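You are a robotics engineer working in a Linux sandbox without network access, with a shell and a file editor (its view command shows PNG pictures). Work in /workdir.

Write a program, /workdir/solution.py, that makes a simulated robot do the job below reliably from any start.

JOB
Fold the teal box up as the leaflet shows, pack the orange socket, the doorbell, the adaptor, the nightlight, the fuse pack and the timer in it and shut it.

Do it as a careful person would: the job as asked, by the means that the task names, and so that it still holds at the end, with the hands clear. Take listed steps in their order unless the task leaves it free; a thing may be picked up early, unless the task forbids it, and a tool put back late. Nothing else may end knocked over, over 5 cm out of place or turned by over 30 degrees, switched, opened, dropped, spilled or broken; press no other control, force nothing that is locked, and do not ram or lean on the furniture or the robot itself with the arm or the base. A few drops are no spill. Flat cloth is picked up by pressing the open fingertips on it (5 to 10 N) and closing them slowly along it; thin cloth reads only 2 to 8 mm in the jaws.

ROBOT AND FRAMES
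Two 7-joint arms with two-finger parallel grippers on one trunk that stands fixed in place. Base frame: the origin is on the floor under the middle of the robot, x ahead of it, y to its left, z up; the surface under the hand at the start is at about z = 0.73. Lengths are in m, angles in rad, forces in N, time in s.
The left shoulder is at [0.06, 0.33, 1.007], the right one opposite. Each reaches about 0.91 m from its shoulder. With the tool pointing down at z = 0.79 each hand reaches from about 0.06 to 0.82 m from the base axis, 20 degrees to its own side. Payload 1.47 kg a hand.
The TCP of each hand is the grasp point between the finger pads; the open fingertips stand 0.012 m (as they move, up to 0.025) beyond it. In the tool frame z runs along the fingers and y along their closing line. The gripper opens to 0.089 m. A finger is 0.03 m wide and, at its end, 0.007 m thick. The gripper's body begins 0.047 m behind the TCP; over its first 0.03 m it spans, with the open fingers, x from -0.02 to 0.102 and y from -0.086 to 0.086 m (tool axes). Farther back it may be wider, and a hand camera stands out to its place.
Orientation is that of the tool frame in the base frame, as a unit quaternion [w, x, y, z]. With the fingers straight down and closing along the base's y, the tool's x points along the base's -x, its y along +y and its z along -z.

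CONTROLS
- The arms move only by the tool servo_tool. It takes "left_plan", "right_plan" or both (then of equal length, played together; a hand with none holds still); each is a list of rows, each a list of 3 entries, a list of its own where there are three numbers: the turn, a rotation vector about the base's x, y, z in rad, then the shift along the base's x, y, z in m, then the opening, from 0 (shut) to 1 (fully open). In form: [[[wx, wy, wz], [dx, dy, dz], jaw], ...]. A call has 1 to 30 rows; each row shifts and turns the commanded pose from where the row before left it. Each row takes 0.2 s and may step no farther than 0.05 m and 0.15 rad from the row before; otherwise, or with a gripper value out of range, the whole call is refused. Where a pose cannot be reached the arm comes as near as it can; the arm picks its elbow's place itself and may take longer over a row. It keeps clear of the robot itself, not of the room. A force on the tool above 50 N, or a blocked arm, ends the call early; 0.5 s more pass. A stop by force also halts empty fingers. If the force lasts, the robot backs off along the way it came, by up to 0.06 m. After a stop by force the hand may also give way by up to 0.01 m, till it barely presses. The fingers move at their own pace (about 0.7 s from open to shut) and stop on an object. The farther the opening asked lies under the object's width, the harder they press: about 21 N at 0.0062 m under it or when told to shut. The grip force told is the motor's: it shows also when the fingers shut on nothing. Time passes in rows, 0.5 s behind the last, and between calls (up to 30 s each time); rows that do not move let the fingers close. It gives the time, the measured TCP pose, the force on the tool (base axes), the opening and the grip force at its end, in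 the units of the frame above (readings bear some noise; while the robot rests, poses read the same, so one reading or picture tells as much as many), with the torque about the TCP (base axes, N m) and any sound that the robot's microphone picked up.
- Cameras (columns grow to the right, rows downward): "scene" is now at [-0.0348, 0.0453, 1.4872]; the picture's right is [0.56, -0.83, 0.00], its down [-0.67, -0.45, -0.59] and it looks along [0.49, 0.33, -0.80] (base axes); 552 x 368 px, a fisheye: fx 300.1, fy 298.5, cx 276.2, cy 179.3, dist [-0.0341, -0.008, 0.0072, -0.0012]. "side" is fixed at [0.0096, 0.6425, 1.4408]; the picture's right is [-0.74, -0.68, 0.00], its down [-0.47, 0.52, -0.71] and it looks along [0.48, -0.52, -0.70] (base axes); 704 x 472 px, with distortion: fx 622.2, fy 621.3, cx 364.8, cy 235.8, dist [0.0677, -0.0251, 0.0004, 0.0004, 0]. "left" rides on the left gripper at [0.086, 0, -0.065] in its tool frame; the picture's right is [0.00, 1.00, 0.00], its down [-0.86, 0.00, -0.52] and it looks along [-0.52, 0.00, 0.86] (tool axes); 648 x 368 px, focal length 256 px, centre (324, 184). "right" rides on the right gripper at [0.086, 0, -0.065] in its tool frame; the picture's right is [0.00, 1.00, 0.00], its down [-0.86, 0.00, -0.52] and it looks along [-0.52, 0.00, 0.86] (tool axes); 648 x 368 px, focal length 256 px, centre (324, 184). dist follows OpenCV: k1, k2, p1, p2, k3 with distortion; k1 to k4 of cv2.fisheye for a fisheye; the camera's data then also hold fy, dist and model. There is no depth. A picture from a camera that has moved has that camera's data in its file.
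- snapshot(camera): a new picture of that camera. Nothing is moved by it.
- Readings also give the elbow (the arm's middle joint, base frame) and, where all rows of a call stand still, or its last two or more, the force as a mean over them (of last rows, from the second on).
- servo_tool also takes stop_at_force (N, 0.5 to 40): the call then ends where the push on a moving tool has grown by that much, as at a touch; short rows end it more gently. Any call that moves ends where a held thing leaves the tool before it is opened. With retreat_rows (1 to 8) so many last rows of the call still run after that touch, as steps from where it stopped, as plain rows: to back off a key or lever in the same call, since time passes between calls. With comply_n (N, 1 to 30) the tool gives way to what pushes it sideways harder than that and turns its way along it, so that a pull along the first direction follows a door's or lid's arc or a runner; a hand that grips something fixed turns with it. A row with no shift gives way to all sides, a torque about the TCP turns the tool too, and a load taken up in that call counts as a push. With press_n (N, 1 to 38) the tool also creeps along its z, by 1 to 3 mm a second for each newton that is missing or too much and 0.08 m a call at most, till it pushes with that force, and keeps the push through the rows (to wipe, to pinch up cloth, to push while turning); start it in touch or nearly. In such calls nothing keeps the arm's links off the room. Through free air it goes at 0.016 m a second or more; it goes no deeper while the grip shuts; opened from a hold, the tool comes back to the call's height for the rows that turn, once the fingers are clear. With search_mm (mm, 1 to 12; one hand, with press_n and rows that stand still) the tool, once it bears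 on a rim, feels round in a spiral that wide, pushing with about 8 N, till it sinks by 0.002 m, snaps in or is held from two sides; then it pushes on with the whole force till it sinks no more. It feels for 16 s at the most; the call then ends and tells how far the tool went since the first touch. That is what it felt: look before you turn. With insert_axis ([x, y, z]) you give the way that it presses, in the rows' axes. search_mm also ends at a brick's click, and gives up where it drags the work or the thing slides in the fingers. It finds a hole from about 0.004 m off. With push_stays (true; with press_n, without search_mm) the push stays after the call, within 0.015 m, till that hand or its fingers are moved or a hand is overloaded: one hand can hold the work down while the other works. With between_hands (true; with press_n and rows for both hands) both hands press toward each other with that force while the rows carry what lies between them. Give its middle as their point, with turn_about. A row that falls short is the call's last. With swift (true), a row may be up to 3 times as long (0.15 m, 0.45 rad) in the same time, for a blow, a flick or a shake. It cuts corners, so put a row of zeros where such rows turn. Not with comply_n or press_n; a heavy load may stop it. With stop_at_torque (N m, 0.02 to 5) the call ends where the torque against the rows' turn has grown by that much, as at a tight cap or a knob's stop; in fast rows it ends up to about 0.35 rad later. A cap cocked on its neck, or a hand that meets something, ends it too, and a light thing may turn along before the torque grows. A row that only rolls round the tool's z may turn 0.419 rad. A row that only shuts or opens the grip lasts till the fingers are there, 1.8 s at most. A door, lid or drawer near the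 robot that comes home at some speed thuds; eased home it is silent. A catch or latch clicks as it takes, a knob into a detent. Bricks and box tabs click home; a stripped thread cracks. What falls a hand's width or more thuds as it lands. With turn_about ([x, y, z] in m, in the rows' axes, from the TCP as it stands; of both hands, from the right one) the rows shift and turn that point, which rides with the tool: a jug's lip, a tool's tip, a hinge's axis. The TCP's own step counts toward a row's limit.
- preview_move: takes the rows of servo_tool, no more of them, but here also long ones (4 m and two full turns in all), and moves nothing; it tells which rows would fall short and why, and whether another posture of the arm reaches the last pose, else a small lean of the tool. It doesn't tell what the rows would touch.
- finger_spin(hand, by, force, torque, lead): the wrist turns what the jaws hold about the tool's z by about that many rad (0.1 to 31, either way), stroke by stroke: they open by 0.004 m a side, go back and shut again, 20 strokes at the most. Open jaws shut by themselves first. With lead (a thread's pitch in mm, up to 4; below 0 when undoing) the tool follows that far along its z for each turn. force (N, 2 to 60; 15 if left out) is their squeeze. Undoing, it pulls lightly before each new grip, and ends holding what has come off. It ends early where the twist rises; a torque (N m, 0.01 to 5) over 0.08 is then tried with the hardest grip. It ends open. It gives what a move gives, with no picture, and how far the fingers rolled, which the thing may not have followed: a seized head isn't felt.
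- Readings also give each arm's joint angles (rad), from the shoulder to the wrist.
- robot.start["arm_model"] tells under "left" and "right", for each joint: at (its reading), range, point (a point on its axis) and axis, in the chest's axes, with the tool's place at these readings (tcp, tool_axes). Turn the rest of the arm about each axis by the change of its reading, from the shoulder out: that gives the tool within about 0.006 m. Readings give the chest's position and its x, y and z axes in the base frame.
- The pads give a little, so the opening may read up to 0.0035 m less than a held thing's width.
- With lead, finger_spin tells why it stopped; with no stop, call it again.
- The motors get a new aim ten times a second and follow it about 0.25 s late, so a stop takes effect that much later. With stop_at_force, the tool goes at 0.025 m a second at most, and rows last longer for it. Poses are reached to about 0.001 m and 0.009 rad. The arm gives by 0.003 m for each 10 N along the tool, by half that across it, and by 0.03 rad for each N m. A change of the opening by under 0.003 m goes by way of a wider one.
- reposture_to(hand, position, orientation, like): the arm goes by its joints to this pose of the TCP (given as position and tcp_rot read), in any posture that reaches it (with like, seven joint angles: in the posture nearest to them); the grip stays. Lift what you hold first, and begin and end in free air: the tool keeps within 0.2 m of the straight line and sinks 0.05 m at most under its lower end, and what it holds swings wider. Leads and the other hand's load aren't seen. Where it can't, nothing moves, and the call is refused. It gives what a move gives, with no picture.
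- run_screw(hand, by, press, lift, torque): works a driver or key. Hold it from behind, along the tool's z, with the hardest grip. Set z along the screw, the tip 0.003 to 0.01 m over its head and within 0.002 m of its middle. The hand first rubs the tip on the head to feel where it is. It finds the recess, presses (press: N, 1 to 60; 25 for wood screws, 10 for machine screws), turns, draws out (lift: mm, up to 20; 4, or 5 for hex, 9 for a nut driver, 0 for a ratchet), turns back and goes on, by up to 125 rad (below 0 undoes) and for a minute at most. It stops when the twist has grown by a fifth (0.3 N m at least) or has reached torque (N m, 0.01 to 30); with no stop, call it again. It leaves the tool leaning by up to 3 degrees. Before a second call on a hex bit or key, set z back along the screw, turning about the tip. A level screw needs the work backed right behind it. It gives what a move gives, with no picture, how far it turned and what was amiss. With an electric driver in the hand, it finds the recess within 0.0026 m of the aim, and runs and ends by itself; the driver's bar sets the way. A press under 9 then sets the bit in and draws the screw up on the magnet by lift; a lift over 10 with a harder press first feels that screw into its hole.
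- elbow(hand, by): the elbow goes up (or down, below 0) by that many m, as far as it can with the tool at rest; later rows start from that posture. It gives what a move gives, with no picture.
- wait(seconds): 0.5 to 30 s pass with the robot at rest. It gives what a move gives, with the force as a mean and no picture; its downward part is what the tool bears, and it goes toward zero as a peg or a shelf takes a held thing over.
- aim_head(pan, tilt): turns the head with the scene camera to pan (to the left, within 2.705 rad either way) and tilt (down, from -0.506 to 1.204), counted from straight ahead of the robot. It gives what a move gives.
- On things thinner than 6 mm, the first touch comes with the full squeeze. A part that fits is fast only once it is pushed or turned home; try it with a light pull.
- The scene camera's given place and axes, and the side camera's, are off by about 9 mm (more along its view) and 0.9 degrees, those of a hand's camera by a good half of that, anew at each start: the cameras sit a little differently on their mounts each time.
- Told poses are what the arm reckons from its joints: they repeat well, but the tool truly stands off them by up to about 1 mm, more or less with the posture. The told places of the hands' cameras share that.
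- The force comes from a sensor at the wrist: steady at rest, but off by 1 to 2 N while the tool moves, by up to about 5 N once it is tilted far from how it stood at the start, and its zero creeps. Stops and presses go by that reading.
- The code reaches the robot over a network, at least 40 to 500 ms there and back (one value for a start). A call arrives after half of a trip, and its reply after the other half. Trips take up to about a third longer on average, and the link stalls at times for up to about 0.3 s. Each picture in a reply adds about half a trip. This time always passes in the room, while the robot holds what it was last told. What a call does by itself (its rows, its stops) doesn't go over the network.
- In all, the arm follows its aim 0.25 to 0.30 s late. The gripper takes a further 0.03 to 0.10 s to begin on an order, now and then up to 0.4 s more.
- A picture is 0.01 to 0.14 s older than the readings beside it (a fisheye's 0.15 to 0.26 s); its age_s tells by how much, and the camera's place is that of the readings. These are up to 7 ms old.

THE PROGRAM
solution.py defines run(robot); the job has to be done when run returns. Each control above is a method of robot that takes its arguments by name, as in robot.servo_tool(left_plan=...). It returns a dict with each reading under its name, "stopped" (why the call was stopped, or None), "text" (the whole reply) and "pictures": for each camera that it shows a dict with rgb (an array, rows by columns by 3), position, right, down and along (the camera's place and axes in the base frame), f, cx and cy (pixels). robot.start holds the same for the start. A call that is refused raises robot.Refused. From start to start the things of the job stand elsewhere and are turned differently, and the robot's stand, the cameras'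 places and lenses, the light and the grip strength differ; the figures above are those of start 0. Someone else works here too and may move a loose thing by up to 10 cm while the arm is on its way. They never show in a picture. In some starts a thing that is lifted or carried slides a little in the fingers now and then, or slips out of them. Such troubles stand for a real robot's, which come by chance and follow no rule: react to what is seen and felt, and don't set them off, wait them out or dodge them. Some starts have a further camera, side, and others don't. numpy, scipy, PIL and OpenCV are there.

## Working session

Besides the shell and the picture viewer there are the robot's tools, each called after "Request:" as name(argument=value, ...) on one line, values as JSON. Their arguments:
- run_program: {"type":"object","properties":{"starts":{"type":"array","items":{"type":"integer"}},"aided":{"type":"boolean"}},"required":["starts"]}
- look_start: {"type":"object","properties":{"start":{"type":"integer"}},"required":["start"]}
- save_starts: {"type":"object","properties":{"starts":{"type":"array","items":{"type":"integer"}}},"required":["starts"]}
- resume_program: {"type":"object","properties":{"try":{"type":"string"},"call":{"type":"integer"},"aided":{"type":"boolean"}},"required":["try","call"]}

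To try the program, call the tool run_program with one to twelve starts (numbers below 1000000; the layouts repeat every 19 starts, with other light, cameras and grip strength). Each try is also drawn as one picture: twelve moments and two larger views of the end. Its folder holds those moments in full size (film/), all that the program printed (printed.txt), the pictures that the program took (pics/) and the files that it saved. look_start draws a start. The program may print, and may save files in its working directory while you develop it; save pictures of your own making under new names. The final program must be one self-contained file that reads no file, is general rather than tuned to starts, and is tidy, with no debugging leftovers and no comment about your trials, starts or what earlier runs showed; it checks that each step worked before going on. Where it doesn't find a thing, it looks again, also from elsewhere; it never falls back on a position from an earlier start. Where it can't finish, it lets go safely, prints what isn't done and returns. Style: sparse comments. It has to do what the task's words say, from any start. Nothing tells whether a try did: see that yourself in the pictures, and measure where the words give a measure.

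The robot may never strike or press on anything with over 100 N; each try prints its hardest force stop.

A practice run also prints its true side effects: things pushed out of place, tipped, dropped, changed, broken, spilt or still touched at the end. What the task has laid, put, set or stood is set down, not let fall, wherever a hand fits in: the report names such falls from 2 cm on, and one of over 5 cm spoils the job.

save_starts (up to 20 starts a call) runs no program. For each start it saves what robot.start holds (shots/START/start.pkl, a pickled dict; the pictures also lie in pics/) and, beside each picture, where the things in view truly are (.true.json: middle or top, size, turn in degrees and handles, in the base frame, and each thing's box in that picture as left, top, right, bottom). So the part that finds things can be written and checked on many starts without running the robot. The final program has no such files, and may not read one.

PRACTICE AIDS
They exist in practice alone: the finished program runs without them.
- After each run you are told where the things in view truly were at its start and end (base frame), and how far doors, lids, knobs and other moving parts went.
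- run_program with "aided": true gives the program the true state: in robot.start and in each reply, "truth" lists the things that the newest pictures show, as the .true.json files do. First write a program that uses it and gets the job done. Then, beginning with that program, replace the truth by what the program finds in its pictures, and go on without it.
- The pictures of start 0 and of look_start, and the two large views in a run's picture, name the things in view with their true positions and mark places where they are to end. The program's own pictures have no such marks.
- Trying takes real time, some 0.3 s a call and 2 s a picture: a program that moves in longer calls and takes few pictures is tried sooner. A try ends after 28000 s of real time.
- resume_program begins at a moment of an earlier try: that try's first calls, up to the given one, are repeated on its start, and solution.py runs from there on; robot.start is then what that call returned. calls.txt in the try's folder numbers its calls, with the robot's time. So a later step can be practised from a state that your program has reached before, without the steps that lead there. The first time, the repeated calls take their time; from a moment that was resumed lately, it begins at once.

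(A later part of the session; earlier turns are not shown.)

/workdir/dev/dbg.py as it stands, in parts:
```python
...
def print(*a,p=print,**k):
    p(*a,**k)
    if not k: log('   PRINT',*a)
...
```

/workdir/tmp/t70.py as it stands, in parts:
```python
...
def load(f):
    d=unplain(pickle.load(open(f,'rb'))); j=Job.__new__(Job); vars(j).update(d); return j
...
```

Request:
run_program(starts=[255,312,331,301,302,303,304,305,307,309,311,315])

```text
start 255: the program ran to its end; ended at 1059 s after 463 calls; force stops 0; side effects: none; picture: runs/078_start255/film.png
truly, at the start (base frame, m): teal box middle [0.486, -0.1, 0.731], turned -175.0 degrees; orange socket middle [0.351, 0.178, 0.74], turned -78.0 degrees; teal box inside top [0.486, -0.102, 0.733], turned -175.0 degrees; doorbell middle [0.588, 0.111, 0.74], turned -89.0 degrees; adaptor middle [0.427, 0.145, 0.74], turned 151.0 degrees; nightlight middle [0.709, 0.194, 0.74], turned -143.0 degrees; fuse pack middle [0.473, 0.288, 0.74], turned -175.0 degrees; timer middle [0.54, 0.338, 0.74], turned 21.0 degrees; teal box front wall middle [0.478, -0.002, 0.731], turned to -0.0 degrees (shut 90.0, open 0.0); teal box right side middle [0.371, -0.111, 0.731], turned to 0.0 degrees (shut 90.0, open 0.0); teal box wall top middle [0.475, 0.026, 0.731], turned to -0.0 degrees (shut 90.0, open 0.0); teal box right front ear middle [0.362, -0.011, 0.731], turned to -0.0 degrees (shut 90.0, open 0.0); teal box inner wall middle [0.473, 0.053, 0.731], turned to -0.0 degrees (shut 90.0, open 0.0); teal box back wall middle [0.495, -0.199, 0.731], turned to -0.0 degrees (shut 90.0, open 0.0); teal box left side middle [0.602, -0.09, 0.731], turned to 0.0 degrees (shut 90.0, open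 0.0); teal box left front ear middle [0.593, 0.009, 0.731], turned to -0.0 degrees (shut 90.0, open 0.0)
truly, at the end (base frame, m): teal box middle [0.374, 0.002, 0.731], turned -90.0 degrees; orange socket middle [0.423, -0.034, 0.743], turned 90.0 degrees; teal box inside top [0.375, 0.002, 0.733], turned -90.0 degrees; doorbell middle [0.33, 0.0, 0.743], turned -91.0 degrees; adaptor middle [0.366, -0.05, 0.743], turned 180.0 degrees; nightlight middle [0.424, 0.051, 0.743], turned 179.0 degrees; fuse pack middle [0.374, 0.0, 0.743], turned -90.0 degrees; teal box left lid wing middle [0.378, 0.09, 0.762], turned to 87.8 degrees (shut 90.0, open 0.0); teal box right lid wing middle [0.378, -0.086, 0.762], turned to 87.7 degrees (shut 90.0, open 0.0); teal box left side middle [0.374, 0.094, 0.756], turned to 89.6 degrees (shut 90.0, open 0.0); teal box right side middle [0.374, -0.09, 0.756], turned to 89.3 degrees (shut 90.0, open 0.0); teal box left back ear middle [0.445, 0.066, 0.756], turned to 89.4 degrees (shut 90.0, open 0.0); teal box right back ear middle [0.445, -0.062, 0.756], turned to 89.5 degrees (shut 90.0, open 0.0); teal box left front ear middle [0.303, 0.065, 0.756], turned to 89.6 degrees (shut 90.0, open 0.0); teal box right front ear middle [0.303, -0.06, 0.756], turned to 89.6 degrees (shut 90.0, open 0.0); teal box lid middle [0.381, 0.002, 0.78], turned to 92.7 degrees (shut 90.0, open 0.0)
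truly, parts that move: teal box front wall turns from 90 (shut) to 0 (open) degrees: -0 at the start, -0 to 90.8 on the way, 89.4 at the end; teal box right side turns from 90 (shut) to 0 (open) degrees: 0 at the start, 0 to 135.7 on the way, 89.3 at the end; teal box wall top turns from 90 (shut) to 0 (open) degrees: -0 at the start, -0.1 to 97.3 on the way, 84.1 at the end; teal box right front ear turns from 90 (shut) to 0 (open) degrees: -0 at the start, -1.7 to 146.8 on the way, 89.6 at the end; teal box inner wall turns from 90 (shut) to 0 (open) degrees: -0 at the start, -0 to 108.3 on the way, 95 at the end; teal box back wall turns from 90 (shut) to 0 (open) degrees: -0 at the start, -0.5 to 90.5 on the way, 87.4 at the end; teal box left side turns from 90 (shut) to 0 (open) degrees: 0 at the start, 0 to 136.6 on the way, 89.6 at the end; teal box left front ear turns from 90 (shut) to 0 (open) degrees: -0 at the start, -2.9 to 143.8 on the way, 89.6 at the end
The box is folded, packed and shut.

start 312: the program ran to its end; ended at 1058 s after 456 calls; force stops 0; side effects: none; picture: runs/078_start312/film.png
truly, at the start (base frame, m): teal box middle [0.486, -0.1, 0.731], turned -175.0 degrees; orange socket middle [0.351, 0.178, 0.74], turned -78.0 degrees; teal box inside top [0.486, -0.102, 0.733], turned -175.0 degrees; doorbell middle [0.588, 0.111, 0.74], turned -89.0 degrees; adaptor middle [0.427, 0.145, 0.74], turned 151.0 degrees; nightlight middle [0.709, 0.194, 0.74], turned -143.0 degrees; fuse pack middle [0.473, 0.288, 0.74], turned -175.0 degrees; timer middle [0.54, 0.338, 0.74], turned 21.0 degrees; teal box right front ear middle [0.362, -0.011, 0.731], turned to -0.0 degrees (shut 90.0, open 0.0); teal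 box right side middle [0.371, -0.111, 0.731], turned to 0.0 degrees (shut 90.0, open 0.0); teal box front wall middle [0.478, -0.002, 0.731], turned to -0.0 degrees (shut 90.0, open 0.0); teal box wall top middle [0.475, 0.026, 0.731], turned to -0.0 degrees (shut 90.0, open 0.0); teal box inner wall middle [0.473, 0.053, 0.731], turned to -0.0 degrees (shut 90.0, open 0.0); teal box right back ear middle [0.379, -0.208, 0.731], turned to 0.0 degrees (shut 90.0, open 0.0); teal box back wall middle [0.495, -0.199, 0.731], turned to -0.0 degrees (shut 90.0, open 0.0); teal box left front ear middle [0.593, 0.009, 0.731], turned to -0.0 degrees (shut 90.0, open 0.0)
truly, at the end (base frame, m): teal box middle [0.372, 0.003, 0.731], turned -90.0 degrees; orange socket middle [0.422, -0.03, 0.743], turned 90.0 degrees; teal box inside top [0.373, 0.003, 0.733], turned -90.0 degrees; doorbell middle [0.329, -0.001, 0.743], turned -89.0 degrees; adaptor middle [0.367, -0.051, 0.743], turned -179.0 degrees; nightlight middle [0.422, 0.053, 0.743], turned 180.0 degrees; fuse pack middle [0.372, -0.001, 0.743], turned -89.0 degrees; timer middle [0.36, 0.054, 0.743], turned 0.0 degrees; teal box left lid wing middle [0.375, 0.091, 0.762], turned to 87.8 degrees (shut 90.0, open 0.0); teal box right lid wing middle [0.377, -0.084, 0.762], turned to 87.7 degrees (shut 90.0, open 0.0); teal box left side middle [0.371, 0.095, 0.756], turned to 89.5 degrees (shut 90.0, open 0.0); teal box right side middle [0.372, -0.088, 0.756], turned to 89.2 degrees (shut 90.0, open 0.0); teal box left back ear middle [0.442, 0.068, 0.756], turned to 89.4 degrees (shut 90.0, open 0.0); teal box left front ear middle [0.3, 0.065, 0.756], turned to 89.6 degrees (shut 90.0, open 0.0); teal box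 right back ear middle [0.443, -0.06, 0.756], turned to 89.5 degrees (shut 90.0, open 0.0); teal box right front ear middle [0.301, -0.06, 0.756], turned to 89.6 degrees (shut 90.0, open 0.0)
truly, parts that move: teal box right front ear turns from 90 (shut) to 0 (open) degrees: -0 at the start, -3.4 to 144.8 on the way, 89.6 at the end; teal box right side turns from 90 (shut) to 0 (open) degrees: 0 at the start, 0 to 137 on the way, 89.2 at the end; teal box front wall turns from 90 (shut) to 0 (open) degrees: -0 at the start, -0 to 90.9 on the way, 89.4 at the end; teal box wall top turns from 90 (shut) to 0 (open) degrees: -0 at the start, -0 to 97.7 on the way, 84.5 at the end; teal box inner wall turns from 90 (shut) to 0 (open) degrees: -0 at the start, -0 to 109.4 on the way, 94.6 at the end; teal box right back ear turns from 90 (shut) to 0 (open) degrees: 0 at the start, -3.6 to 160 on the way, 89.5 at the end; teal box back wall turns from 90 (shut) to 0 (open) degrees: -0 at the start, -0.4 to 90.5 on the way, 87.4 at the end; teal box left front ear turns from 90 (shut) to 0 (open) degrees: -0 at the start, -0.8 to 144.5 on the way, 89.6 at the end
The box is folded, packed and shut.

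start 331: the program ran to its end; ended at 1158 s after 522 calls; force stops 0; side effects: none; picture: runs/078_start331/film.png
truly, at the start (base frame, m): teal box middle [0.486, -0.1, 0.731], turned -175.0 degrees; orange socket middle [0.351, 0.178, 0.74], turned -78.0 degrees; teal box inside top [0.486, -0.102, 0.733], turned -175.0 degrees; doorbell middle [0.588, 0.111, 0.74], turned -89.0 degrees; adaptor middle [0.427, 0.145, 0.74], turned 151.0 degrees; nightlight middle [0.709, 0.194, 0.74], turned -143.0 degrees; fuse pack middle [0.473, 0.288, 0.74], turned -175.0 degrees; timer middle [0.54, 0.338, 0.74], turned 21.0 degrees; teal box right side middle [0.371, -0.111, 0.731], turned to 0.0 degrees (shut 90.0, open 0.0); teal box front wall middle [0.478, -0.002, 0.731], turned to -0.0 degrees (shut 90.0, open 0.0); teal box back wall middle [0.495, -0.199, 0.731], turned to -0.0 degrees (shut 90.0, open 0.0); teal box wall top middle [0.475, 0.026, 0.731], turned to -0.0 degrees (shut 90.0, open 0.0); teal box right front ear middle [0.362, -0.011, 0.731], turned to -0.0 degrees (shut 90.0, open 0.0); teal box right back ear middle [0.379, -0.208, 0.731], turned to 0.0 degrees (shut 90.0, open 0.0); teal box inner wall middle [0.473, 0.053, 0.731], turned to -0.0 degrees (shut 90.0, open 0.0); teal box left side middle [0.602, -0.09, 0.731], turned to 0.0 degrees (shut 90.0, open 0.0)
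truly, at the end (base frame, m): teal box middle [0.374, 0.0, 0.731], turned -90.0 degrees; orange socket middle [0.425, -0.034, 0.743], turned 89.0 degrees; teal box inside top [0.376, 0.0, 0.733], turned -90.0 degrees; doorbell middle [0.329, -0.004, 0.743], turned -90.0 degrees; adaptor middle [0.368, -0.053, 0.743], turned 180.0 degrees; nightlight middle [0.426, 0.047, 0.743], turned 180.0 degrees; fuse pack middle [0.376, -0.004, 0.743], turned -90.0 degrees; timer middle [0.364, 0.051, 0.743], turned 0.0 degrees; teal box left lid wing middle [0.379, 0.087, 0.762], turned to 87.8 degrees (shut 90.0, open 0.0); teal box right lid wing middle [0.378, -0.088, 0.762], turned to 87.7 degrees (shut 90.0, open 0.0); teal box left side middle [0.375, 0.091, 0.756], turned to 89.7 degrees (shut 90.0, open 0.0); teal box right side middle [0.374, -0.092, 0.756], turned to 89.2 degrees (shut 90.0, open 0.0); teal box left back ear middle [0.445, 0.064, 0.756], turned to 89.4 degrees (shut 90.0, open 0.0); teal box right back ear middle [0.445, -0.065, 0.756], turned to 89.6 degrees (shut 90.0, open 0.0); teal box left front ear middle [0.304, 0.062, 0.756], turned to 89.6 degrees (shut 90.0, open 0.0); teal box right front ear middle [0.303, -0.063, 0.756], turned to 89.6 degrees (shut 90.0, open 0.0)
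truly, parts that move: teal box right side turns from 90 (shut) to 0 (open) degrees: 0 at the start, 0 to 137.7 on the way, 89.2 at the end; teal box front wall turns from 90 (shut) to 0 (open) degrees: -0 at the start, -0 to 90.8 on the way, 89.4 at the end; teal box back wall turns from 90 (shut) to 0 (open) degrees: -0 at the start, -0.3 to 88.3 on the way, 87.4 at the end; teal box wall top turns from 90 (shut) to 0 (open) degrees: -0 at the start, -0.1 to 97.5 on the way, 83.3 at the end; teal box right front ear turns from 90 (shut) to 0 (open) degrees: -0 at the start, -4.4 to 146.5 on the way, 89.6 at the end; teal box right back ear turns from 90 (shut) to 0 (open) degrees: 0 at the start, -4.6 to 160.4 on the way, 89.6 at the end; teal box inner wall turns from 90 (shut) to 0 (open) degrees: -0 at the start, -0 to 109.8 on the way, 95.8 at the end; teal box left side turns from 90 (shut) to 0 (open) degrees: 0 at the start, 0 to 136.1 on the way, 89.7 at the end
The box is folded, packed and shut.

start 301: the program ran to its end; ended at 1046 s after 489 calls; force stops 0; side effects: none; picture: runs/078_start301/film.png
truly, at the start (base frame, m): teal box middle [0.402, 0.021, 0.731], turned -154.0 degrees; orange socket middle [0.325, 0.209, 0.74], turned -152.0 degrees; teal box inside top [0.403, 0.02, 0.733], turned -154.0 degrees; doorbell middle [0.557, 0.164, 0.74], turned -104.0 degrees; adaptor middle [0.645, 0.248, 0.74], turned 165.0 degrees; nightlight middle [0.278, 0.352, 0.74], turned 3.0 degrees; fuse pack middle [0.504, 0.29, 0.74], turned 30.0 degrees; timer middle [0.438, 0.189, 0.743], turned -67.0 degrees; teal box back wall middle [0.445, -0.067, 0.731], turned to -0.0 degrees (shut 90.0, open 0.0); teal box left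 side middle [0.506, 0.072, 0.731], turned to -0.0 degrees (shut 90.0, open 0.0); teal box left back ear middle [0.549, -0.016, 0.731], turned to 0.0 degrees (shut 90.0, open 0.0); teal box front wall middle [0.359, 0.11, 0.731], turned to -0.0 degrees (shut 90.0, open 0.0); teal box lid middle [0.486, -0.151, 0.731], turned to 0.0 degrees (shut 90.0, open 0.0); teal box left lid wing middle [0.583, -0.108, 0.731], turned to 0.0 degrees (shut 90.0, open 0.0); teal box left front ear middle [0.462, 0.162, 0.731], turned to -0.0 degrees (shut 90.0, open 0.0); teal box right side middle [0.298, -0.03, 0.731], turned to 0.0 degrees (shut 90.0, open 0.0)
truly, at the end (base frame, m): teal box middle [0.36, 0.001, 0.731], turned -91.0 degrees; orange socket middle [0.411, -0.034, 0.743], turned -92.0 degrees; teal box inside top [0.362, 0.001, 0.733], turned -91.0 degrees; doorbell middle [0.315, -0.002, 0.743], turned -91.0 degrees; adaptor middle [0.354, -0.052, 0.743], turned 179.0 degrees; nightlight middle [0.412, 0.049, 0.743], turned 179.0 degrees; fuse pack middle [0.363, -0.002, 0.743], turned -91.0 degrees; timer middle [0.351, 0.05, 0.743], turned -1.0 degrees; teal box left lid wing middle [0.365, 0.088, 0.762], turned to 87.8 degrees (shut 90.0, open 0.0); teal box right lid wing middle [0.363, -0.087, 0.762], turned to 87.7 degrees (shut 90.0, open 0.0); teal box left side middle [0.361, 0.092, 0.756], turned to 89.6 degrees (shut 90.0, open 0.0); teal box right side middle [0.359, -0.091, 0.756], turned to 89.2 degrees (shut 90.0, open 0.0); teal box left front ear middle [0.29, 0.064, 0.756], turned to 89.6 degrees (shut 90.0, open 0.0); teal box right back ear middle [0.43, -0.065, 0.756], turned to 89.4 degrees (shut 90.0, open 0.0); teal box left back ear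 middle [0.432, 0.064, 0.756], turned to 89.4 degrees (shut 90.0, open 0.0); teal box right front ear middle [0.288, -0.061, 0.756], turned to 89.6 degrees (shut 90.0, open 0.0)
truly, parts that move: teal box back wall turns from 90 (shut) to 0 (open) degrees: -0 at the start, -0.5 to 87.4 on the way, 87.4 at the end; teal box left side turns from 90 (shut) to 0 (open) degrees: -0 at the start, -0 to 136.2 on the way, 89.6 at the end; teal box left back ear turns from 90 (shut) to 0 (open) degrees: 0 at the start, -2.4 to 158.4 on the way, 89.4 at the end; teal box front wall turns from 90 (shut) to 0 (open) degrees: -0 at the start, -0 to 90.8 on the way, 89.4 at the end; teal box lid turns from 90 (shut) to 0 (open) degrees: 0 at the start, -0.3 to 92.4 on the way, 92.4 at the end; teal box left lid wing turns from 90 (shut) to 0 (open) degrees: 0 at the start, -0.3 to 107.4 on the way, 87.8 at the end; teal box left front ear turns from 90 (shut) to 0 (open) degrees: -0 at the start, -2.3 to 145.3 on the way, 89.6 at the end; teal box right side turns from 90 (shut) to 0 (open) degrees: 0 at the start, 0 to 136.4 on the way, 89.2 at the end
The box is folded, packed and shut.

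start 302: the program ran to its end; ended at 1108 s after 519 calls; force stops 0; side effects: none; picture: runs/078_start302/film.png
truly, at the start (base frame, m): teal box middle [0.386, -0.214, 0.731], turned 171.0 degrees; orange socket middle [0.26, -0.008, 0.74], turned 7.0 degrees; teal box inside top [0.386, -0.216, 0.733], turned 171.0 degrees; doorbell middle [0.46, 0.031, 0.74], turned 75.0 degrees; adaptor middle [0.487, 0.135, 0.74], turned 49.0 degrees; nightlight middle [0.575, -0.054, 0.74], turned -81.0 degrees; fuse pack middle [0.525, 0.246, 0.74], turned -121.0 degrees; timer middle [0.327, 0.145, 0.74], turned 136.0 degrees; teal box left side middle [0.501, -0.233, 0.731], turned to 0.0 degrees (shut 90.0, open 0.0); teal box left back ear middle [0.486, -0.329, 0.731], turned to 0.0 degrees (shut 90.0, open 0.0); teal box left front ear middle [0.517, -0.134, 0.731], turned to -0.0 degrees (shut 90.0, open 0.0); teal box front wall middle [0.402, -0.117, 0.731], turned to -0.0 degrees (shut 90.0, open 0.0); teal box back wall middle [0.371, -0.312, 0.731], turned to -0.0 degrees (shut 90.0, open 0.0); teal box wall top middle [0.406, -0.089, 0.731], turned to -0.0 degrees (shut 90.0, open 0.0); teal box inner wall middle [0.41, -0.062, 0.731], turned to -0.0 degrees (shut 90.0, open 0.0); teal box right side middle [0.272, -0.196, 0.731], turned to 0.0 degrees (shut 90.0, open 0.0)
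truly, at the end (base frame, m): teal box middle [0.371, 0.001, 0.731], turned -90.0 degrees; orange socket middle [0.422, -0.034, 0.743], turned 90.0 degrees; teal box inside top [0.373, 0.001, 0.733], turned -90.0 degrees; doorbell middle [0.331, -0.003, 0.743], turned -91.0 degrees; adaptor middle [0.365, -0.054, 0.743], turned 179.0 degrees; nightlight middle [0.423, 0.051, 0.743], turned 180.0 degrees; fuse pack middle [0.372, -0.003, 0.743], turned 89.0 degrees; timer middle [0.363, 0.052, 0.743], turned -1.0 degrees; teal box left lid wing middle [0.376, 0.089, 0.762], turned to 87.8 degrees (shut 90.0, open 0.0); teal box right lid wing middle [0.375, -0.087, 0.762], turned to 87.7 degrees (shut 90.0, open 0.0); teal box right side middle [0.371, -0.091, 0.756], turned to 89.2 degrees (shut 90.0, open 0.0); teal box left side middle [0.372, 0.093, 0.756], turned to 89.5 degrees (shut 90.0, open 0.0); teal box left back ear middle [0.443, 0.065, 0.756], turned to 89.4 degrees (shut 90.0, open 0.0); teal box right back ear middle [0.442, -0.063, 0.756], turned to 89.4 degrees (shut 90.0, open 0.0); teal box right front ear middle [0.3, -0.061, 0.756], turned to 89.6 degrees (shut 90.0, open 0.0); teal box left front ear middle [0.301, 0.064, 0.756], turned to 89.6 degrees (shut 90.0, open 0.0)
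truly, parts that move: teal box left side turns from 90 (shut) to 0 (open) degrees: 0 at the start, 0 to 134.9 on the way, 89.5 at the end; teal box left back ear turns from 90 (shut) to 0 (open) degrees: 0 at the start, -0.8 to 160.9 on the way, 89.4 at the end; teal box left front ear turns from 90 (shut) to 0 (open) degrees: -0 at the start, -0.8 to 146.4 on the way, 89.6 at the end; teal box front wall turns from 90 (shut) to 0 (open) degrees: -0 at the start, -0 to 90.9 on the way, 89.4 at the end; teal box back wall turns from 90 (shut) to 0 (open) degrees: -0 at the start, -0.3 to 88.4 on the way, 87.4 at the end; teal box wall top turns from 90 (shut) to 0 (open) degrees: -0 at the start, -0 to 98 on the way, 85 at the end; teal box inner wall turns from 90 (shut) to 0 (open) degrees: -0 at the start, -0 to 108.6 on the way, 94.2 at the end; teal box right side turns from 90 (shut) to 0 (open) degrees: 0 at the start, 0 to 137.7 on the way, 89.2 at the end
The box is folded, packed and shut.

start 303: the program ran to its end; ended at 1076 s after 450 calls; force stops 0; side effects: none; picture: runs/078_start303/film.png
truly, at the start (base frame, m): teal box middle [0.434, -0.07, 0.731], turned 176.0 degrees; orange socket middle [0.421, 0.162, 0.74], turned 11.0 degrees; teal box inside top [0.434, -0.072, 0.733], turned 176.0 degrees; doorbell middle [0.476, 0.299, 0.74], turned -66.0 degrees; adaptor middle [0.375, 0.316, 0.74], turned 89.0 degrees; nightlight middle [0.652, 0.225, 0.74], turned -63.0 degrees; fuse pack middle [0.553, 0.177, 0.74], turned -64.0 degrees; timer middle [0.663, 0.132, 0.74], turned 130.0 degrees; teal box left side middle [0.55, -0.078, 0.731], turned to 0.0 degrees (shut 90.0, open 0.0); teal box front wall middle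 [0.441, 0.029, 0.731], turned to -0.0 degrees (shut 90.0, open 0.0); teal box back wall middle [0.427, -0.169, 0.731], turned to -0.0 degrees (shut 90.0, open 0.0); teal box wall top middle [0.442, 0.056, 0.731], turned to -0.0 degrees (shut 90.0, open 0.0); teal box left front ear middle [0.556, 0.022, 0.731], turned to -0.0 degrees (shut 90.0, open 0.0); teal box left back ear middle [0.543, -0.176, 0.731], turned to 0.0 degrees (shut 90.0, open 0.0); teal box right side middle [0.318, -0.062, 0.731], turned to 0.0 degrees (shut 90.0, open 0.0); teal box inner wall middle [0.444, 0.084, 0.731], turned to -0.0 degrees (shut 90.0, open 0.0)
truly, at the end (base frame, m): teal box middle [0.375, 0.001, 0.731], turned -89.0 degrees; orange socket middle [0.426, -0.035, 0.743], turned 90.0 degrees; teal box inside top [0.377, 0.001, 0.733], turned -89.0 degrees; doorbell middle [0.328, -0.004, 0.743], turned -89.0 degrees; adaptor middle [0.369, -0.053, 0.743], turned -179.0 degrees; nightlight middle [0.425, 0.052, 0.743], turned -179.0 degrees; fuse pack middle [0.376, -0.002, 0.743], turned 91.0 degrees; timer middle [0.363, 0.052, 0.743], turned 1.0 degrees; teal box left lid wing middle [0.378, 0.089, 0.762], turned to 87.7 degrees (shut 90.0, open 0.0); teal box right lid wing middle [0.38, -0.087, 0.762], turned to 87.7 degrees (shut 90.0, open 0.0); teal box left side middle [0.374, 0.093, 0.756], turned to 89.3 degrees (shut 90.0, open 0.0); teal box right side middle [0.376, -0.091, 0.756], turned to 89.2 degrees (shut 90.0, open 0.0); teal box left back ear middle [0.445, 0.066, 0.756], turned to 89.4 degrees (shut 90.0, open 0.0); teal box right back ear middle [0.447, -0.062, 0.756], turned to 89.6 degrees (shut 90.0, open 0.0); teal box left front ear middle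 [0.303, 0.063, 0.756], turned to 89.6 degrees (shut 90.0, open 0.0); teal box right front ear middle [0.305, -0.063, 0.756], turned to 89.6 degrees (shut 90.0, open 0.0)
truly, parts that move: teal box left side turns from 90 (shut) to 0 (open) degrees: 0 at the start, 0 to 135.9 on the way, 89.3 at the end; teal box front wall turns from 90 (shut) to 0 (open) degrees: -0 at the start, -0 to 91.1 on the way, 89.4 at the end; teal box back wall turns from 90 (shut) to 0 (open) degrees: -0 at the start, -0.4 to 90.5 on the way, 87.4 at the end; teal box wall top turns from 90 (shut) to 0 (open) degrees: -0 at the start, -0 to 97.3 on the way, 84.2 at the end; teal box left front ear turns from 90 (shut) to 0 (open) degrees: -0 at the start, -1.9 to 144.3 on the way, 89.6 at the end; teal box left back ear turns from 90 (shut) to 0 (open) degrees: 0 at the start, -2 to 160.5 on the way, 89.4 at the end; teal box right side turns from 90 (shut) to 0 (open) degrees: 0 at the start, 0 to 137.1 on the way, 89.2 at the end; teal box inner wall turns from 90 (shut) to 0 (open) degrees: -0 at the start, -0 to 108.7 on the way, 94.9 at the end
The box is folded, packed and shut.

start 304: the program ran to its end; ended at 1119 s after 479 calls; force stops 0; side effects: none; picture: runs/078_start304/film.png
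truly, at the start (base frame, m): teal box middle [0.36, 0.038, 0.731], turned 174.0 degrees; orange socket middle [0.271, 0.306, 0.74], turned -83.0 degrees; teal box inside top [0.36, 0.037, 0.733], turned 174.0 degrees; doorbell middle [0.373, 0.266, 0.74], turned 12.0 degrees; adaptor middle [0.495, 0.377, 0.74], turned -111.0 degrees; nightlight middle [0.389, 0.363, 0.74], turned 30.0 degrees; fuse pack middle [0.615, 0.217, 0.74], turned 171.0 degrees; timer middle [0.523, 0.249, 0.74], turned 76.0 degrees; teal box front wall middle [0.371, 0.136, 0.731], turned to -0.0 degrees (shut 90.0, open 0.0); teal box left side middle [0.475, 0.025, 0.731], turned to 0.0 degrees (shut 90.0, open 0.0); teal box wall top middle [0.374, 0.164, 0.731], turned to -0.0 degrees (shut 90.0, open 0.0); teal box back wall middle [0.349, -0.06, 0.731], turned to -0.0 degrees (shut 90.0, open 0.0); teal box left front ear middle [0.486, 0.125, 0.731], turned to -0.0 degrees (shut 90.0, open 0.0); teal box inner wall middle [0.377, 0.191, 0.731], turned to -0.0 degrees (shut 90.0, open 0.0); teal box right side middle [0.244, 0.051, 0.731], turned to 0.0 degrees (shut 90.0, open 0.0); teal box left back ear middle [0.464, -0.072, 0.731], turned to 0.0 degrees (shut 90.0, open 0.0)
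truly, at the end (base frame, m): teal box middle [0.322, -0.001, 0.731], turned -90.0 degrees; orange socket middle [0.373, -0.036, 0.743], turned 90.0 degrees; teal box inside top [0.324, -0.001, 0.733], turned -90.0 degrees; doorbell middle [0.282, -0.006, 0.743], turned -91.0 degrees; adaptor middle [0.317, -0.055, 0.743], turned 180.0 degrees; nightlight middle [0.374, 0.046, 0.743], turned 180.0 degrees; fuse pack middle [0.325, -0.005, 0.743], turned -90.0 degrees; timer middle [0.313, 0.049, 0.743], turned 0.0 degrees; teal box left lid wing middle [0.327, 0.087, 0.762], turned to 87.7 degrees (shut 90.0, open 0.0); teal box right lid wing middle [0.326, -0.088, 0.762], turned to 87.7 degrees (shut 90.0, open 0.0); teal box left side middle [0.323, 0.091, 0.756], turned to 89.3 degrees (shut 90.0, open 0.0); teal box right side middle [0.322, -0.093, 0.756], turned to 89.2 degrees (shut 90.0, open 0.0); teal box left back ear middle [0.394, 0.063, 0.756], turned to 89.4 degrees (shut 90.0, open 0.0); teal box right back ear middle [0.393, -0.065, 0.756], turned to 89.5 degrees (shut 90.0, open 0.0); teal box left front ear middle [0.252, 0.062, 0.756], turned to 89.6 degrees (shut 90.0, open 0.0); teal box right front ear middle [0.251, -0.063, 0.756], turned to 89.6 degrees (shut 90.0, open 0.0)
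truly, parts that move: teal box front wall turns from 90 (shut) to 0 (open) degrees: -0 at the start, -0 to 90.7 on the way, 89.4 at the end; teal box left side turns from 90 (shut) to 0 (open) degrees: 0 at the start, 0 to 136.6 on the way, 89.3 at the end; teal box wall top turns from 90 (shut) to 0 (open) degrees: -0 at the start, -0 to 97.3 on the way, 84 at the end; teal box back wall turns from 90 (shut) to 0 (open) degrees: -0 at the start, -0.6 to 88.2 on the way, 87.4 at the end; teal box left front ear turns from 90 (shut) to 0 (open) degrees: -0 at the start, -2.8 to 146.6 on the way, 89.6 at the end; teal box inner wall turns from 90 (shut) to 0 (open) degrees: -0 at the start, -0 to 108.9 on the way, 95.1 at the end; teal box right side turns from 90 (shut) to 0 (open) degrees: 0 at the start, 0 to 136.8 on the way, 89.2 at the end; teal box left back ear turns from 90 (shut) to 0 (open) degrees: 0 at the start, -2.9 to 160.3 on the way, 89.4 at the end
The box is folded, packed and shut.

start 305: the program ran to its end; ended at 1041 s after 439 calls; force stops 0; side effects: none; picture: runs/078_start305/film.png
truly, at the start (base frame, m): teal box middle [0.466, -0.062, 0.731], turned -180.0 degrees; orange socket middle [0.256, 0.146, 0.74], turned 95.0 degrees; teal box inside top [0.466, -0.063, 0.733], turned -180.0 degrees; doorbell middle [0.585, 0.171, 0.74], turned -174.0 degrees; adaptor middle [0.315, 0.355, 0.74], turned 157.0 degrees; nightlight middle [0.612, 0.281, 0.74], turned -26.0 degrees; fuse pack middle [0.395, 0.261, 0.74], turned -86.0 degrees; timer middle [0.385, 0.185, 0.74], turned -177.0 degrees; teal box front wall middle [0.466, 0.037, 0.731], turned to -0.0 degrees (shut 90.0, open 0.0); teal box wall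 top middle [0.466, 0.065, 0.731], turned to -0.0 degrees (shut 90.0, open 0.0); teal box right side middle [0.35, -0.062, 0.731], turned to 0.0 degrees (shut 90.0, open 0.0); teal box left side middle [0.582, -0.061, 0.731], turned to 0.0 degrees (shut 90.0, open 0.0); teal box back wall middle [0.467, -0.16, 0.731], turned to -0.0 degrees (shut 90.0, open 0.0); teal box inner wall middle [0.466, 0.092, 0.731], turned to -0.0 degrees (shut 90.0, open 0.0); teal box right front ear middle [0.35, 0.038, 0.731], turned to -0.0 degrees (shut 90.0, open 0.0); teal box left front ear middle [0.582, 0.039, 0.731], turned to -0.0 degrees (shut 90.0, open 0.0)
truly, at the end (base frame, m): teal box middle [0.375, 0.001, 0.731], turned -90.0 degrees; orange socket middle [0.426, -0.035, 0.743], turned 90.0 degrees; teal box inside top [0.377, 0.001, 0.733], turned -90.0 degrees; doorbell middle [0.336, -0.003, 0.743], turned -90.0 degrees; adaptor middle [0.369, -0.052, 0.743], turned 179.0 degrees; nightlight middle [0.427, 0.052, 0.743], turned 180.0 degrees; fuse pack middle [0.379, -0.002, 0.743], turned 89.0 degrees; timer middle [0.366, 0.051, 0.743], turned -1.0 degrees; teal box right lid wing middle [0.378, -0.087, 0.762], turned to 87.7 degrees (shut 90.0, open 0.0); teal box left lid wing middle [0.379, 0.089, 0.762], turned to 87.8 degrees (shut 90.0, open 0.0); teal box right side middle [0.375, -0.091, 0.756], turned to 89.2 degrees (shut 90.0, open 0.0); teal box left side middle [0.376, 0.093, 0.756], turned to 89.4 degrees (shut 90.0, open 0.0); teal box right back ear middle [0.446, -0.064, 0.756], turned to 90.1 degrees (shut 90.0, open 0.0); teal box right front ear middle [0.304, -0.061, 0.756], turned to 89.6 degrees (shut 90.0, open 0.0); teal box left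 front ear middle [0.305, 0.064, 0.756], turned to 89.6 degrees (shut 90.0, open 0.0); teal box left back ear middle [0.447, 0.065, 0.756], turned to 90.0 degrees (shut 90.0, open 0.0)
truly, parts that move: teal box front wall turns from 90 (shut) to 0 (open) degrees: -0 at the start, -0 to 90.7 on the way, 89.4 at the end; teal box wall top turns from 90 (shut) to 0 (open) degrees: -0 at the start, -0 to 97.8 on the way, 84.3 at the end; teal box right side turns from 90 (shut) to 0 (open) degrees: 0 at the start, 0 to 135.8 on the way, 89.2 at the end; teal box left side turns from 90 (shut) to 0 (open) degrees: 0 at the start, 0 to 136 on the way, 89.4 at the end; teal box back wall turns from 90 (shut) to 0 (open) degrees: -0 at the start, -0.2 to 90.5 on the way, 88.6 at the end; teal box inner wall turns from 90 (shut) to 0 (open) degrees: -0 at the start, -0 to 109.5 on the way, 94.9 at the end; teal box right front ear turns from 90 (shut) to 0 (open) degrees: -0 at the start, -1.9 to 143.9 on the way, 89.6 at the end; teal box left front ear turns from 90 (shut) to 0 (open) degrees: -0 at the start, -2 to 146.8 on the way, 89.6 at the end
The box is folded, packed and shut.

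start 307: the program ran to its end; ended at 1316 s after 505 calls; force stops 0; side effects: none; picture: runs/078_start307/film.png
truly, at the start (base frame, m): teal box middle [0.452, -0.196, 0.731], turned -163.0 degrees; orange socket middle [0.392, 0.067, 0.74], turned 91.0 degrees; teal box inside top [0.452, -0.198, 0.733], turned -163.0 degrees; doorbell middle [0.519, 0.03, 0.74], turned 76.0 degrees; adaptor middle [0.522, 0.115, 0.74], turned -139.0 degrees; nightlight middle [0.309, 0.106, 0.74], turned 179.0 degrees; fuse pack middle [0.646, 0.147, 0.74], turned 70.0 degrees; timer middle [0.631, -0.033, 0.74], turned -97.0 degrees; teal box left back ear middle [0.592, -0.255, 0.731], turned to 0.0 degrees (shut 90.0, open 0.0); teal box left side middle [0.563, -0.162, 0.731], turned to 0.0 degrees (shut 90.0, open 0.0); teal box left lid wing middle [0.611, -0.351, 0.731], turned to 0.0 degrees (shut 90.0, open 0.0); box leaflet middle [0.831, -0.118, 0.863], turned -82.0 degrees; teal box back wall middle [0.481, -0.29, 0.731], turned to -0.0 degrees (shut 90.0, open 0.0); teal box lid middle [0.509, -0.38, 0.731], turned to 0.0 degrees (shut 90.0, open 0.0); teal box left front ear middle [0.533, -0.066, 0.731], turned to -0.0 degrees (shut 90.0, open 0.0); teal box front wall middle [0.423, -0.102, 0.731], turned to -0.0 degrees (shut 90.0, open 0.0)
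truly, at the end (base frame, m): teal box middle [0.375, 0.0, 0.731], turned -91.0 degrees; orange socket middle [0.425, -0.038, 0.743], turned -92.0 degrees; teal box inside top [0.376, 0.0, 0.733], turned -91.0 degrees; doorbell middle [0.334, -0.005, 0.743], turned -91.0 degrees; adaptor middle [0.366, -0.054, 0.743], turned 179.0 degrees; nightlight middle [0.427, 0.048, 0.743], turned 179.0 degrees; fuse pack middle [0.375, -0.005, 0.743], turned 89.0 degrees; timer middle [0.367, 0.048, 0.743], turned -1.0 degrees; teal box left lid wing middle [0.38, 0.087, 0.762], turned to 87.7 degrees (shut 90.0, open 0.0); teal box right lid wing middle [0.377, -0.088, 0.762], turned to 87.7 degrees (shut 90.0, open 0.0); teal box left side middle [0.376, 0.091, 0.756], turned to 89.3 degrees (shut 90.0, open 0.0); teal box right side middle [0.373, -0.092, 0.756], turned to 89.3 degrees (shut 90.0, open 0.0); teal box left front ear middle [0.305, 0.063, 0.756], turned to 89.6 degrees (shut 90.0, open 0.0); teal box right back ear middle [0.444, -0.066, 0.756], turned to 89.5 degrees (shut 90.0, open 0.0); teal box left back ear middle [0.447, 0.063, 0.756], turned to 89.5 degrees (shut 90.0, open 0.0); teal box right front ear middle [0.303, -0.062, 0.756], turned to 89.6 degrees (shut 90.0, open 0.0)
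truly, parts that move: teal box left back ear turns from 90 (shut) to 0 (open) degrees: 0 at the start, -1 to 161.9 on the way, 89.5 at the end; teal box left side turns from 90 (shut) to 0 (open) degrees: 0 at the start, 0 to 135.1 on the way, 89.3 at the end; teal box left lid wing turns from 90 (shut) to 0 (open) degrees: 0 at the start, 0 to 107.3 on the way, 87.7 at the end; teal box back wall turns from 90 (shut) to 0 (open) degrees: -0 at the start, -0.4 to 90.5 on the way, 87.4 at the end; teal box lid turns from 90 (shut) to 0 (open) degrees: 0 at the start, -0.3 to 92.7 on the way, 92.7 at the end; teal box left front ear turns from 90 (shut) to 0 (open) degrees: -0 at the start, -1 to 144.4 on the way, 89.6 at the end; teal box front wall turns from 90 (shut) to 0 (open) degrees: -0 at the start, -0 to 90.9 on the way, 89.4 at the end; teal box right side turns from 90 (shut) to 0 (open) degrees: 0 at the start, 0 to 137.7 on the way, 89.3 at the end
The box is folded, packed and shut.

start 309: the program ran to its end; ended at 1108 s after 488 calls; force stops 0; side effects: none; picture: runs/078_start309/film.png
truly, at the start (base frame, m): teal box middle [0.459, -0.228, 0.731], turned -148.0 degrees; orange socket middle [0.62, 0.209, 0.74], turned 11.0 degrees; teal box inside top [0.46, -0.229, 0.733], turned -148.0 degrees; doorbell middle [0.399, 0.097, 0.74], turned -127.0 degrees; adaptor middle [0.619, 0.091, 0.74], turned 102.0 degrees; nightlight middle [0.35, -0.037, 0.74], turned -87.0 degrees; fuse pack middle [0.483, 0.017, 0.74], turned -74.0 degrees; timer middle [0.612, 0.003, 0.74], turned 32.0 degrees; teal box front wall middle [0.406, -0.144, 0.731], turned to -0.0 degrees (shut 90.0, open 0.0); teal box wall top middle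 [0.391, -0.121, 0.731], turned to -0.0 degrees (shut 90.0, open 0.0); teal box right side middle [0.36, -0.29, 0.731], turned to 0.0 degrees (shut 90.0, open 0.0); teal box right front ear middle [0.307, -0.205, 0.731], turned to -0.0 degrees (shut 90.0, open 0.0); teal box inner wall middle [0.377, -0.097, 0.731], turned to -0.0 degrees (shut 90.0, open 0.0); teal box back wall middle [0.511, -0.311, 0.731], turned to -0.0 degrees (shut 90.0, open 0.0); teal box left side middle [0.557, -0.166, 0.731], turned to 0.0 degrees (shut 90.0, open 0.0); teal box left front ear middle [0.504, -0.081, 0.731], turned to -0.0 degrees (shut 90.0, open 0.0)
truly, at the end (base frame, m): teal box middle [0.377, 0.0, 0.731], turned -90.0 degrees; orange socket middle [0.427, -0.035, 0.743], turned 90.0 degrees; teal box inside top [0.379, 0.0, 0.733], turned -90.0 degrees; doorbell middle [0.333, -0.004, 0.743], turned -90.0 degrees; adaptor middle [0.371, -0.053, 0.743], turned -180.0 degrees; nightlight middle [0.427, 0.049, 0.743], turned 180.0 degrees; fuse pack middle [0.377, -0.004, 0.743], turned 90.0 degrees; timer middle [0.366, 0.05, 0.743], turned 0.0 degrees; teal box left lid wing middle [0.38, 0.088, 0.762], turned to 87.7 degrees (shut 90.0, open 0.0); teal box right lid wing middle [0.38, -0.088, 0.762], turned to 87.7 degrees (shut 90.0, open 0.0); teal box left side middle [0.377, 0.092, 0.756], turned to 89.2 degrees (shut 90.0, open 0.0); teal box right side middle [0.377, -0.092, 0.756], turned to 89.2 degrees (shut 90.0, open 0.0); teal box left front ear middle [0.306, 0.062, 0.756], turned to 89.6 degrees (shut 90.0, open 0.0); teal box left back ear middle [0.447, 0.064, 0.756], turned to 90.4 degrees (shut 90.0, open 0.0); teal box right back ear middle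 [0.447, -0.064, 0.756], turned to 90.9 degrees (shut 90.0, open 0.0); teal box right front ear middle [0.306, -0.063, 0.756], turned to 89.6 degrees (shut 90.0, open 0.0)
truly, parts that move: teal box front wall turns from 90 (shut) to 0 (open) degrees: -0 at the start, -0 to 90.9 on the way, 89.4 at the end; teal box wall top turns from 90 (shut) to 0 (open) degrees: -0 at the start, -0 to 96.8 on the way, 83.8 at the end; teal box right side turns from 90 (shut) to 0 (open) degrees: 0 at the start, 0 to 136.2 on the way, 89.2 at the end; teal box right front ear turns from 90 (shut) to 0 (open) degrees: -0 at the start, -2.4 to 146.9 on the way, 89.6 at the end; teal box inner wall turns from 90 (shut) to 0 (open) degrees: -0 at the start, -0 to 108.7 on the way, 95.3 at the end; teal box back wall turns from 90 (shut) to 0 (open) degrees: -0 at the start, -0.2 to 88.9 on the way, 88.4 at the end; teal box left side turns from 90 (shut) to 0 (open) degrees: 0 at the start, 0 to 136 on the way, 89.2 at the end; teal box left front ear turns from 90 (shut) to 0 (open) degrees: -0 at the start, -2.1 to 144.3 on the way, 89.6 at the end
The box is folded, packed and shut.

start 311: the program ran to its end; ended at 1022 s after 434 calls; force stops 0; side effects: none; picture: runs/078_start311/film.png
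truly, at the start (base frame, m): teal box middle [0.486, -0.064, 0.731], turned -167.0 degrees; orange socket middle [0.313, 0.351, 0.74], turned -70.0 degrees; teal box inside top [0.486, -0.066, 0.733], turned -167.0 degrees; doorbell middle [0.642, 0.293, 0.74], turned -94.0 degrees; adaptor middle [0.452, 0.156, 0.74], turned 91.0 degrees; nightlight middle [0.577, 0.421, 0.74], turned -6.0 degrees; fuse pack middle [0.498, 0.321, 0.74], turned -10.0 degrees; timer middle [0.527, 0.201, 0.74], turned -22.0 degrees; teal box left side middle [0.599, -0.038, 0.731], turned to 0.0 degrees (shut 90.0, open 0.0); teal box left front ear middle [0.576, 0.059, 0.731], turned to -0.0 degrees (shut 90.0, open 0.0); teal box front wall middle [0.463, 0.032, 0.731], turned to -0.0 degrees (shut 90.0, open 0.0); box leaflet middle [0.778, -0.058, 0.863], turned -94.0 degrees; teal box wall top middle [0.457, 0.059, 0.731], turned to -0.0 degrees (shut 90.0, open 0.0); teal box left back ear middle [0.621, -0.134, 0.731], turned to 0.0 degrees (shut 90.0, open 0.0); teal box back wall middle [0.508, -0.161, 0.731], turned to -0.0 degrees (shut 90.0, open 0.0); teal box inner wall middle [0.45, 0.086, 0.731], turned to -0.0 degrees (shut 90.0, open 0.0)
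truly, at the end (base frame, m): teal box middle [0.37, 0.0, 0.731], turned -90.0 degrees; orange socket middle [0.421, -0.033, 0.743], turned -91.0 degrees; teal box inside top [0.372, 0.0, 0.733], turned -90.0 degrees; doorbell middle [0.328, -0.004, 0.743], turned -90.0 degrees; adaptor middle [0.364, -0.052, 0.743], turned 180.0 degrees; nightlight middle [0.422, 0.05, 0.743], turned 180.0 degrees; fuse pack middle [0.374, -0.002, 0.743], turned 90.0 degrees; timer middle [0.361, 0.05, 0.743], turned 0.0 degrees; teal box right lid wing middle [0.374, -0.088, 0.762], turned to 87.7 degrees (shut 90.0, open 0.0); teal box left lid wing middle [0.375, 0.088, 0.762], turned to 87.7 degrees (shut 90.0, open 0.0); teal box right side middle [0.37, -0.092, 0.756], turned to 89.2 degrees (shut 90.0, open 0.0); teal box left side middle [0.371, 0.092, 0.756], turned to 89.2 degrees (shut 90.0, open 0.0); teal box left back ear middle [0.442, 0.064, 0.756], turned to 89.4 degrees (shut 90.0, open 0.0); teal box right back ear middle [0.441, -0.065, 0.756], turned to 89.5 degrees (shut 90.0, open 0.0); teal box right front ear middle [0.299, -0.062, 0.756], turned to 89.6 degrees (shut 90.0, open 0.0); teal box left front ear middle [0.3, 0.063, 0.756], turned to 89.6 degrees (shut 90.0, open 0.0)
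truly, parts that move: teal box left side turns from 90 (shut) to 0 (open) degrees: 0 at the start, 0 to 134.9 on the way, 89.2 at the end; teal box left front ear turns from 90 (shut) to 0 (open) degrees: -0 at the start, -0.7 to 146.9 on the way, 89.6 at the end; teal box front wall turns from 90 (shut) to 0 (open) degrees: -0 at the start, -0 to 90.7 on the way, 89.4 at the end; teal box wall top turns from 90 (shut) to 0 (open) degrees: -0 at the start, -0.1 to 97.4 on the way, 84.6 at the end; teal box left back ear turns from 90 (shut) to 0 (open) degrees: 0 at the start, -0.8 to 159.3 on the way, 89.4 at the end; teal box back wall turns from 90 (shut) to 0 (open) degrees: -0 at the start, -0.4 to 89.7 on the way, 87.4 at the end; teal box inner wall turns from 90 (shut) to 0 (open) degrees: -0 at the start, -0 to 109 on the way, 94.5 at the end; teal box right side turns from 90 (shut) to 0 (open) degrees: 0 at the start, 0 to 137.6 on the way, 89.2 at the end
The box is folded, packed and shut.

start 315: the program ran to its end; ended at 1143 s after 486 calls; force stops 0; side effects: none; picture: runs/078_start315/film.png
truly, at the start (base frame, m): teal box middle [0.6, -0.181, 0.731], turned -177.0 degrees; orange socket middle [0.415, 0.0, 0.74], turned 177.0 degrees; teal box inside top [0.6, -0.183, 0.733], turned -177.0 degrees; doorbell middle [0.386, 0.141, 0.74], turned -140.0 degrees; adaptor middle [0.507, 0.117, 0.74], turned -179.0 degrees; nightlight middle [0.564, 0.226, 0.74], turned 164.0 degrees; fuse pack middle [0.462, 0.248, 0.74], turned -18.0 degrees; timer middle [0.645, 0.088, 0.74], turned 168.0 degrees; teal box right side middle [0.484, -0.186, 0.731], turned to 0.0 degrees (shut 90.0, open 0.0); teal box right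 front ear middle [0.48, -0.087, 0.731], turned to -0.0 degrees (shut 90.0, open 0.0); teal box front wall middle [0.596, -0.082, 0.731], turned to -0.0 degrees (shut 90.0, open 0.0); teal box wall top middle [0.594, -0.055, 0.731], turned to -0.0 degrees (shut 90.0, open 0.0); teal box right back ear middle [0.489, -0.285, 0.731], turned to 0.0 degrees (shut 90.0, open 0.0); teal box inner wall middle [0.593, -0.027, 0.731], turned to -0.0 degrees (shut 90.0, open 0.0); teal box back wall middle [0.605, -0.28, 0.731], turned to -0.0 degrees (shut 90.0, open 0.0); teal box left side middle [0.716, -0.176, 0.731], turned to 0.0 degrees (shut 90.0, open 0.0)
truly, at the end (base frame, m): teal box middle [0.372, 0.0, 0.731], turned -90.0 degrees; orange socket middle [0.422, -0.033, 0.743], turned -90.0 degrees; teal box inside top [0.374, 0.0, 0.733], turned -90.0 degrees; doorbell middle [0.327, -0.004, 0.743], turned -89.0 degrees; adaptor middle [0.365, -0.053, 0.743], turned 180.0 degrees; nightlight middle [0.423, 0.052, 0.743], turned 180.0 degrees; fuse pack middle [0.372, -0.003, 0.743], turned 90.0 degrees; timer middle [0.361, 0.05, 0.743], turned 0.0 degrees; teal box left lid wing middle [0.377, 0.088, 0.762], turned to 87.7 degrees (shut 90.0, open 0.0); teal box right lid wing middle [0.376, -0.087, 0.762], turned to 87.7 degrees (shut 90.0, open 0.0); teal box left side middle [0.373, 0.092, 0.756], turned to 89.2 degrees (shut 90.0, open 0.0); teal box right side middle [0.372, -0.091, 0.756], turned to 89.2 degrees (shut 90.0, open 0.0); teal box left back ear middle [0.443, 0.065, 0.756], turned to 89.5 degrees (shut 90.0, open 0.0); teal box right back ear middle [0.443, -0.064, 0.756], turned to 89.5 degrees (shut 90.0, open 0.0); teal box left front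 ear middle [0.302, 0.063, 0.756], turned to 89.6 degrees (shut 90.0, open 0.0); teal box right front ear middle [0.301, -0.062, 0.756], turned to 89.6 degrees (shut 90.0, open 0.0)
truly, parts that move: teal box right side turns from 90 (shut) to 0 (open) degrees: 0 at the start, 0 to 136.7 on the way, 89.2 at the end; teal box right front ear turns from 90 (shut) to 0 (open) degrees: -0 at the start, -3 to 146.9 on the way, 89.6 at the end; teal box front wall turns from 90 (shut) to 0 (open) degrees: -0 at the start, -0 to 90.8 on the way, 89.4 at the end; teal box wall top turns from 90 (shut) to 0 (open) degrees: -0 at the start, -0 to 97.7 on the way, 83.6 at the end; teal box right back ear turns from 90 (shut) to 0 (open) degrees: 0 at the start, -3.2 to 158.1 on the way, 89.5 at the end; teal box inner wall turns from 90 (shut) to 0 (open) degrees: -0 at the start, -0 to 109 on the way, 95.5 at the end; teal box back wall turns from 90 (shut) to 0 (open) degrees: -0 at the start, -0.4 to 90.5 on the way, 87.4 at the end; teal box left side turns from 90 (shut) to 0 (open) degrees: 0 at the start, 0 to 135.2 on the way, 89.2 at the end
The box is folded, packed and shut.
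```

```bash
cd /workdir; for d in runs/078_start*; do echo "$d $(tail -1 $d/calls.txt) swings=$(grep -c reposture $d/calls.txt): $(cat $d/printed.txt | tr '\n' '|')"; done
```

```text
runs/078_start255 463 1059.2 s snapshot swings=3: The box is folded, packed and shut.|
runs/078_start301 489 1045.7 s snapshot swings=3: The box is folded, packed and shut.|
runs/078_start302 519 1107.5 s snapshot swings=3: The box is folded, packed and shut.|
runs/078_start303 450 1075.6 s snapshot swings=3: The box is folded, packed and shut.|
runs/078_start304 479 1118.5 s snapshot swings=3: The box is folded, packed and shut.|
runs/078_start305 439 1041.2 s snapshot swings=3: The box is folded, packed and shut.|
runs/078_start307 505 1315.9 s snapshot swings=3: The box is folded, packed and shut.|
runs/078_start309 488 1108.3 s snapshot swings=3: The box is folded, packed and shut.|
runs/078_start311 434 1022.3 s snapshot swings=3: The box is folded, packed and shut.|
runs/078_start312 456 1058.2 s snapshot swings=4: The box is folded, packed and shut.|
runs/078_start315 486 1142.4 s snapshot swings=3: The box is folded, packed and shut.|
runs/078_start331 522 1157.9 s snapshot swings=3: The box is folded, packed and shut.|
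```

```bash
cd /workdir; cat > tmp/chk.py <<'E'
import glob,json,numpy as np,cv2,sys
tiles=[];trays=[]
for s in (255,312,331,301,302,303,304,305,307,309,311,315):
    d=f'runs/078_start{s}'
    L=sorted(glob.glob(d+'/pics/*_left.png'),key=lambda f:int(f.split('/')[-1].split('_')[0]))
    R=sorted(glob.glob(d+'/pics/*_right.png'),key=lambda f:int(f.split('/')[-1].split('_')[0]))
    def crop(f,t):
        im=cv2.imread(f)[:250,140:510].copy(); cv2.putText(im,t,(4,240),0,.7,(0,255,255),2); return im
    tiles.append(crop(L[-1],str(s)))
    a,b=cv2.imread(L[-3])[:215,170:480],cv2.imread(R[-3])[:215,170:480][::-1,::-1]
    im=np.vstack([b[:150],a[65:]]).copy(); cv2.putText(im,str(s),(4,290),0,.7,(0,255,255),2); trays.append(im)
    P=[]
    for f in L:
        j=json.load(open(f[:-3]+'json')); r=np.array(j['right']); al=np.array(j['along']); dn=np.array(j['down'])
        x=-.86*dn-.52*al; z=-.52*dn+.86*al; P.append((int(f.split('/')[-1].split('_')[0]),np.array(j['position'])-.086*x+.065*z,np.degrees(np.arctan2(x[1],x[0]))))
    ev=[(a[0],np.round(a[1],2).tolist()) for a,b,c in zip(P,P[1:],P[2:]) if np.linalg.norm(a[1]-b[1])<.02 and np.linalg.norm(a[1]-c[1])<.02 and 70<abs((a[2]-b[2]+180)%360-180)<90 and 70<abs((c[2]-b[2]+180)%360-180)<90 and abs((a[2]-c[2]+180)%360-180)>100]
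    print(s,len(L),ev)
cv2.imwrite('tmp/ends078.png',np.vstack([np.hstack(tiles[i:i+4]) for i in (0,4,8)]))
cv2.imwrite('tmp/trays078.png',np.vstack([np.hstack(trays[i:i+4]) for i in (0,4,8)]))
E
python3 tmp/chk.py; cmp solution.py tmp/final078.py && echo same; grep -n "open(\|pickle\|truth\|log(" solution.py; grep -n "#" solution.py; sed -n '/^def handle/,/^def /p' solution.py
```

```text
255 58 []
312 56 []
331 76 [(364, [0.36, 0.23, 0.88]), (383, [0.36, 0.19, 0.88]), (402, [0.36, 0.19, 0.88]), (441, [0.4, 0.2, 0.88])]
301 63 []
302 67 []
303 56 []
304 58 []
305 53 []
307 71 [(144, [0.6, 0.18, 0.88]), (170, [0.58, 0.35, 0.88])]
309 62 []
311 51 []
315 65 []
same
730:# The front leaf and the open left end of the leaflet, counted from its left foot.
1033:# Where the middle of each body goes (u, v, yaw), how the jaws take it, and from how far it is pushed there.
def handle(job, action, name):
    try:
        action(job, name)
    except Slipped:
        job.fallen.add(name)
        job.things[name] = THINGS[name]
        job.places[name] = Frame.on_table(*job.at['left'].p[:2], job.places[name].yaw)
        job.look_again(name)


def misplaced(job):
```

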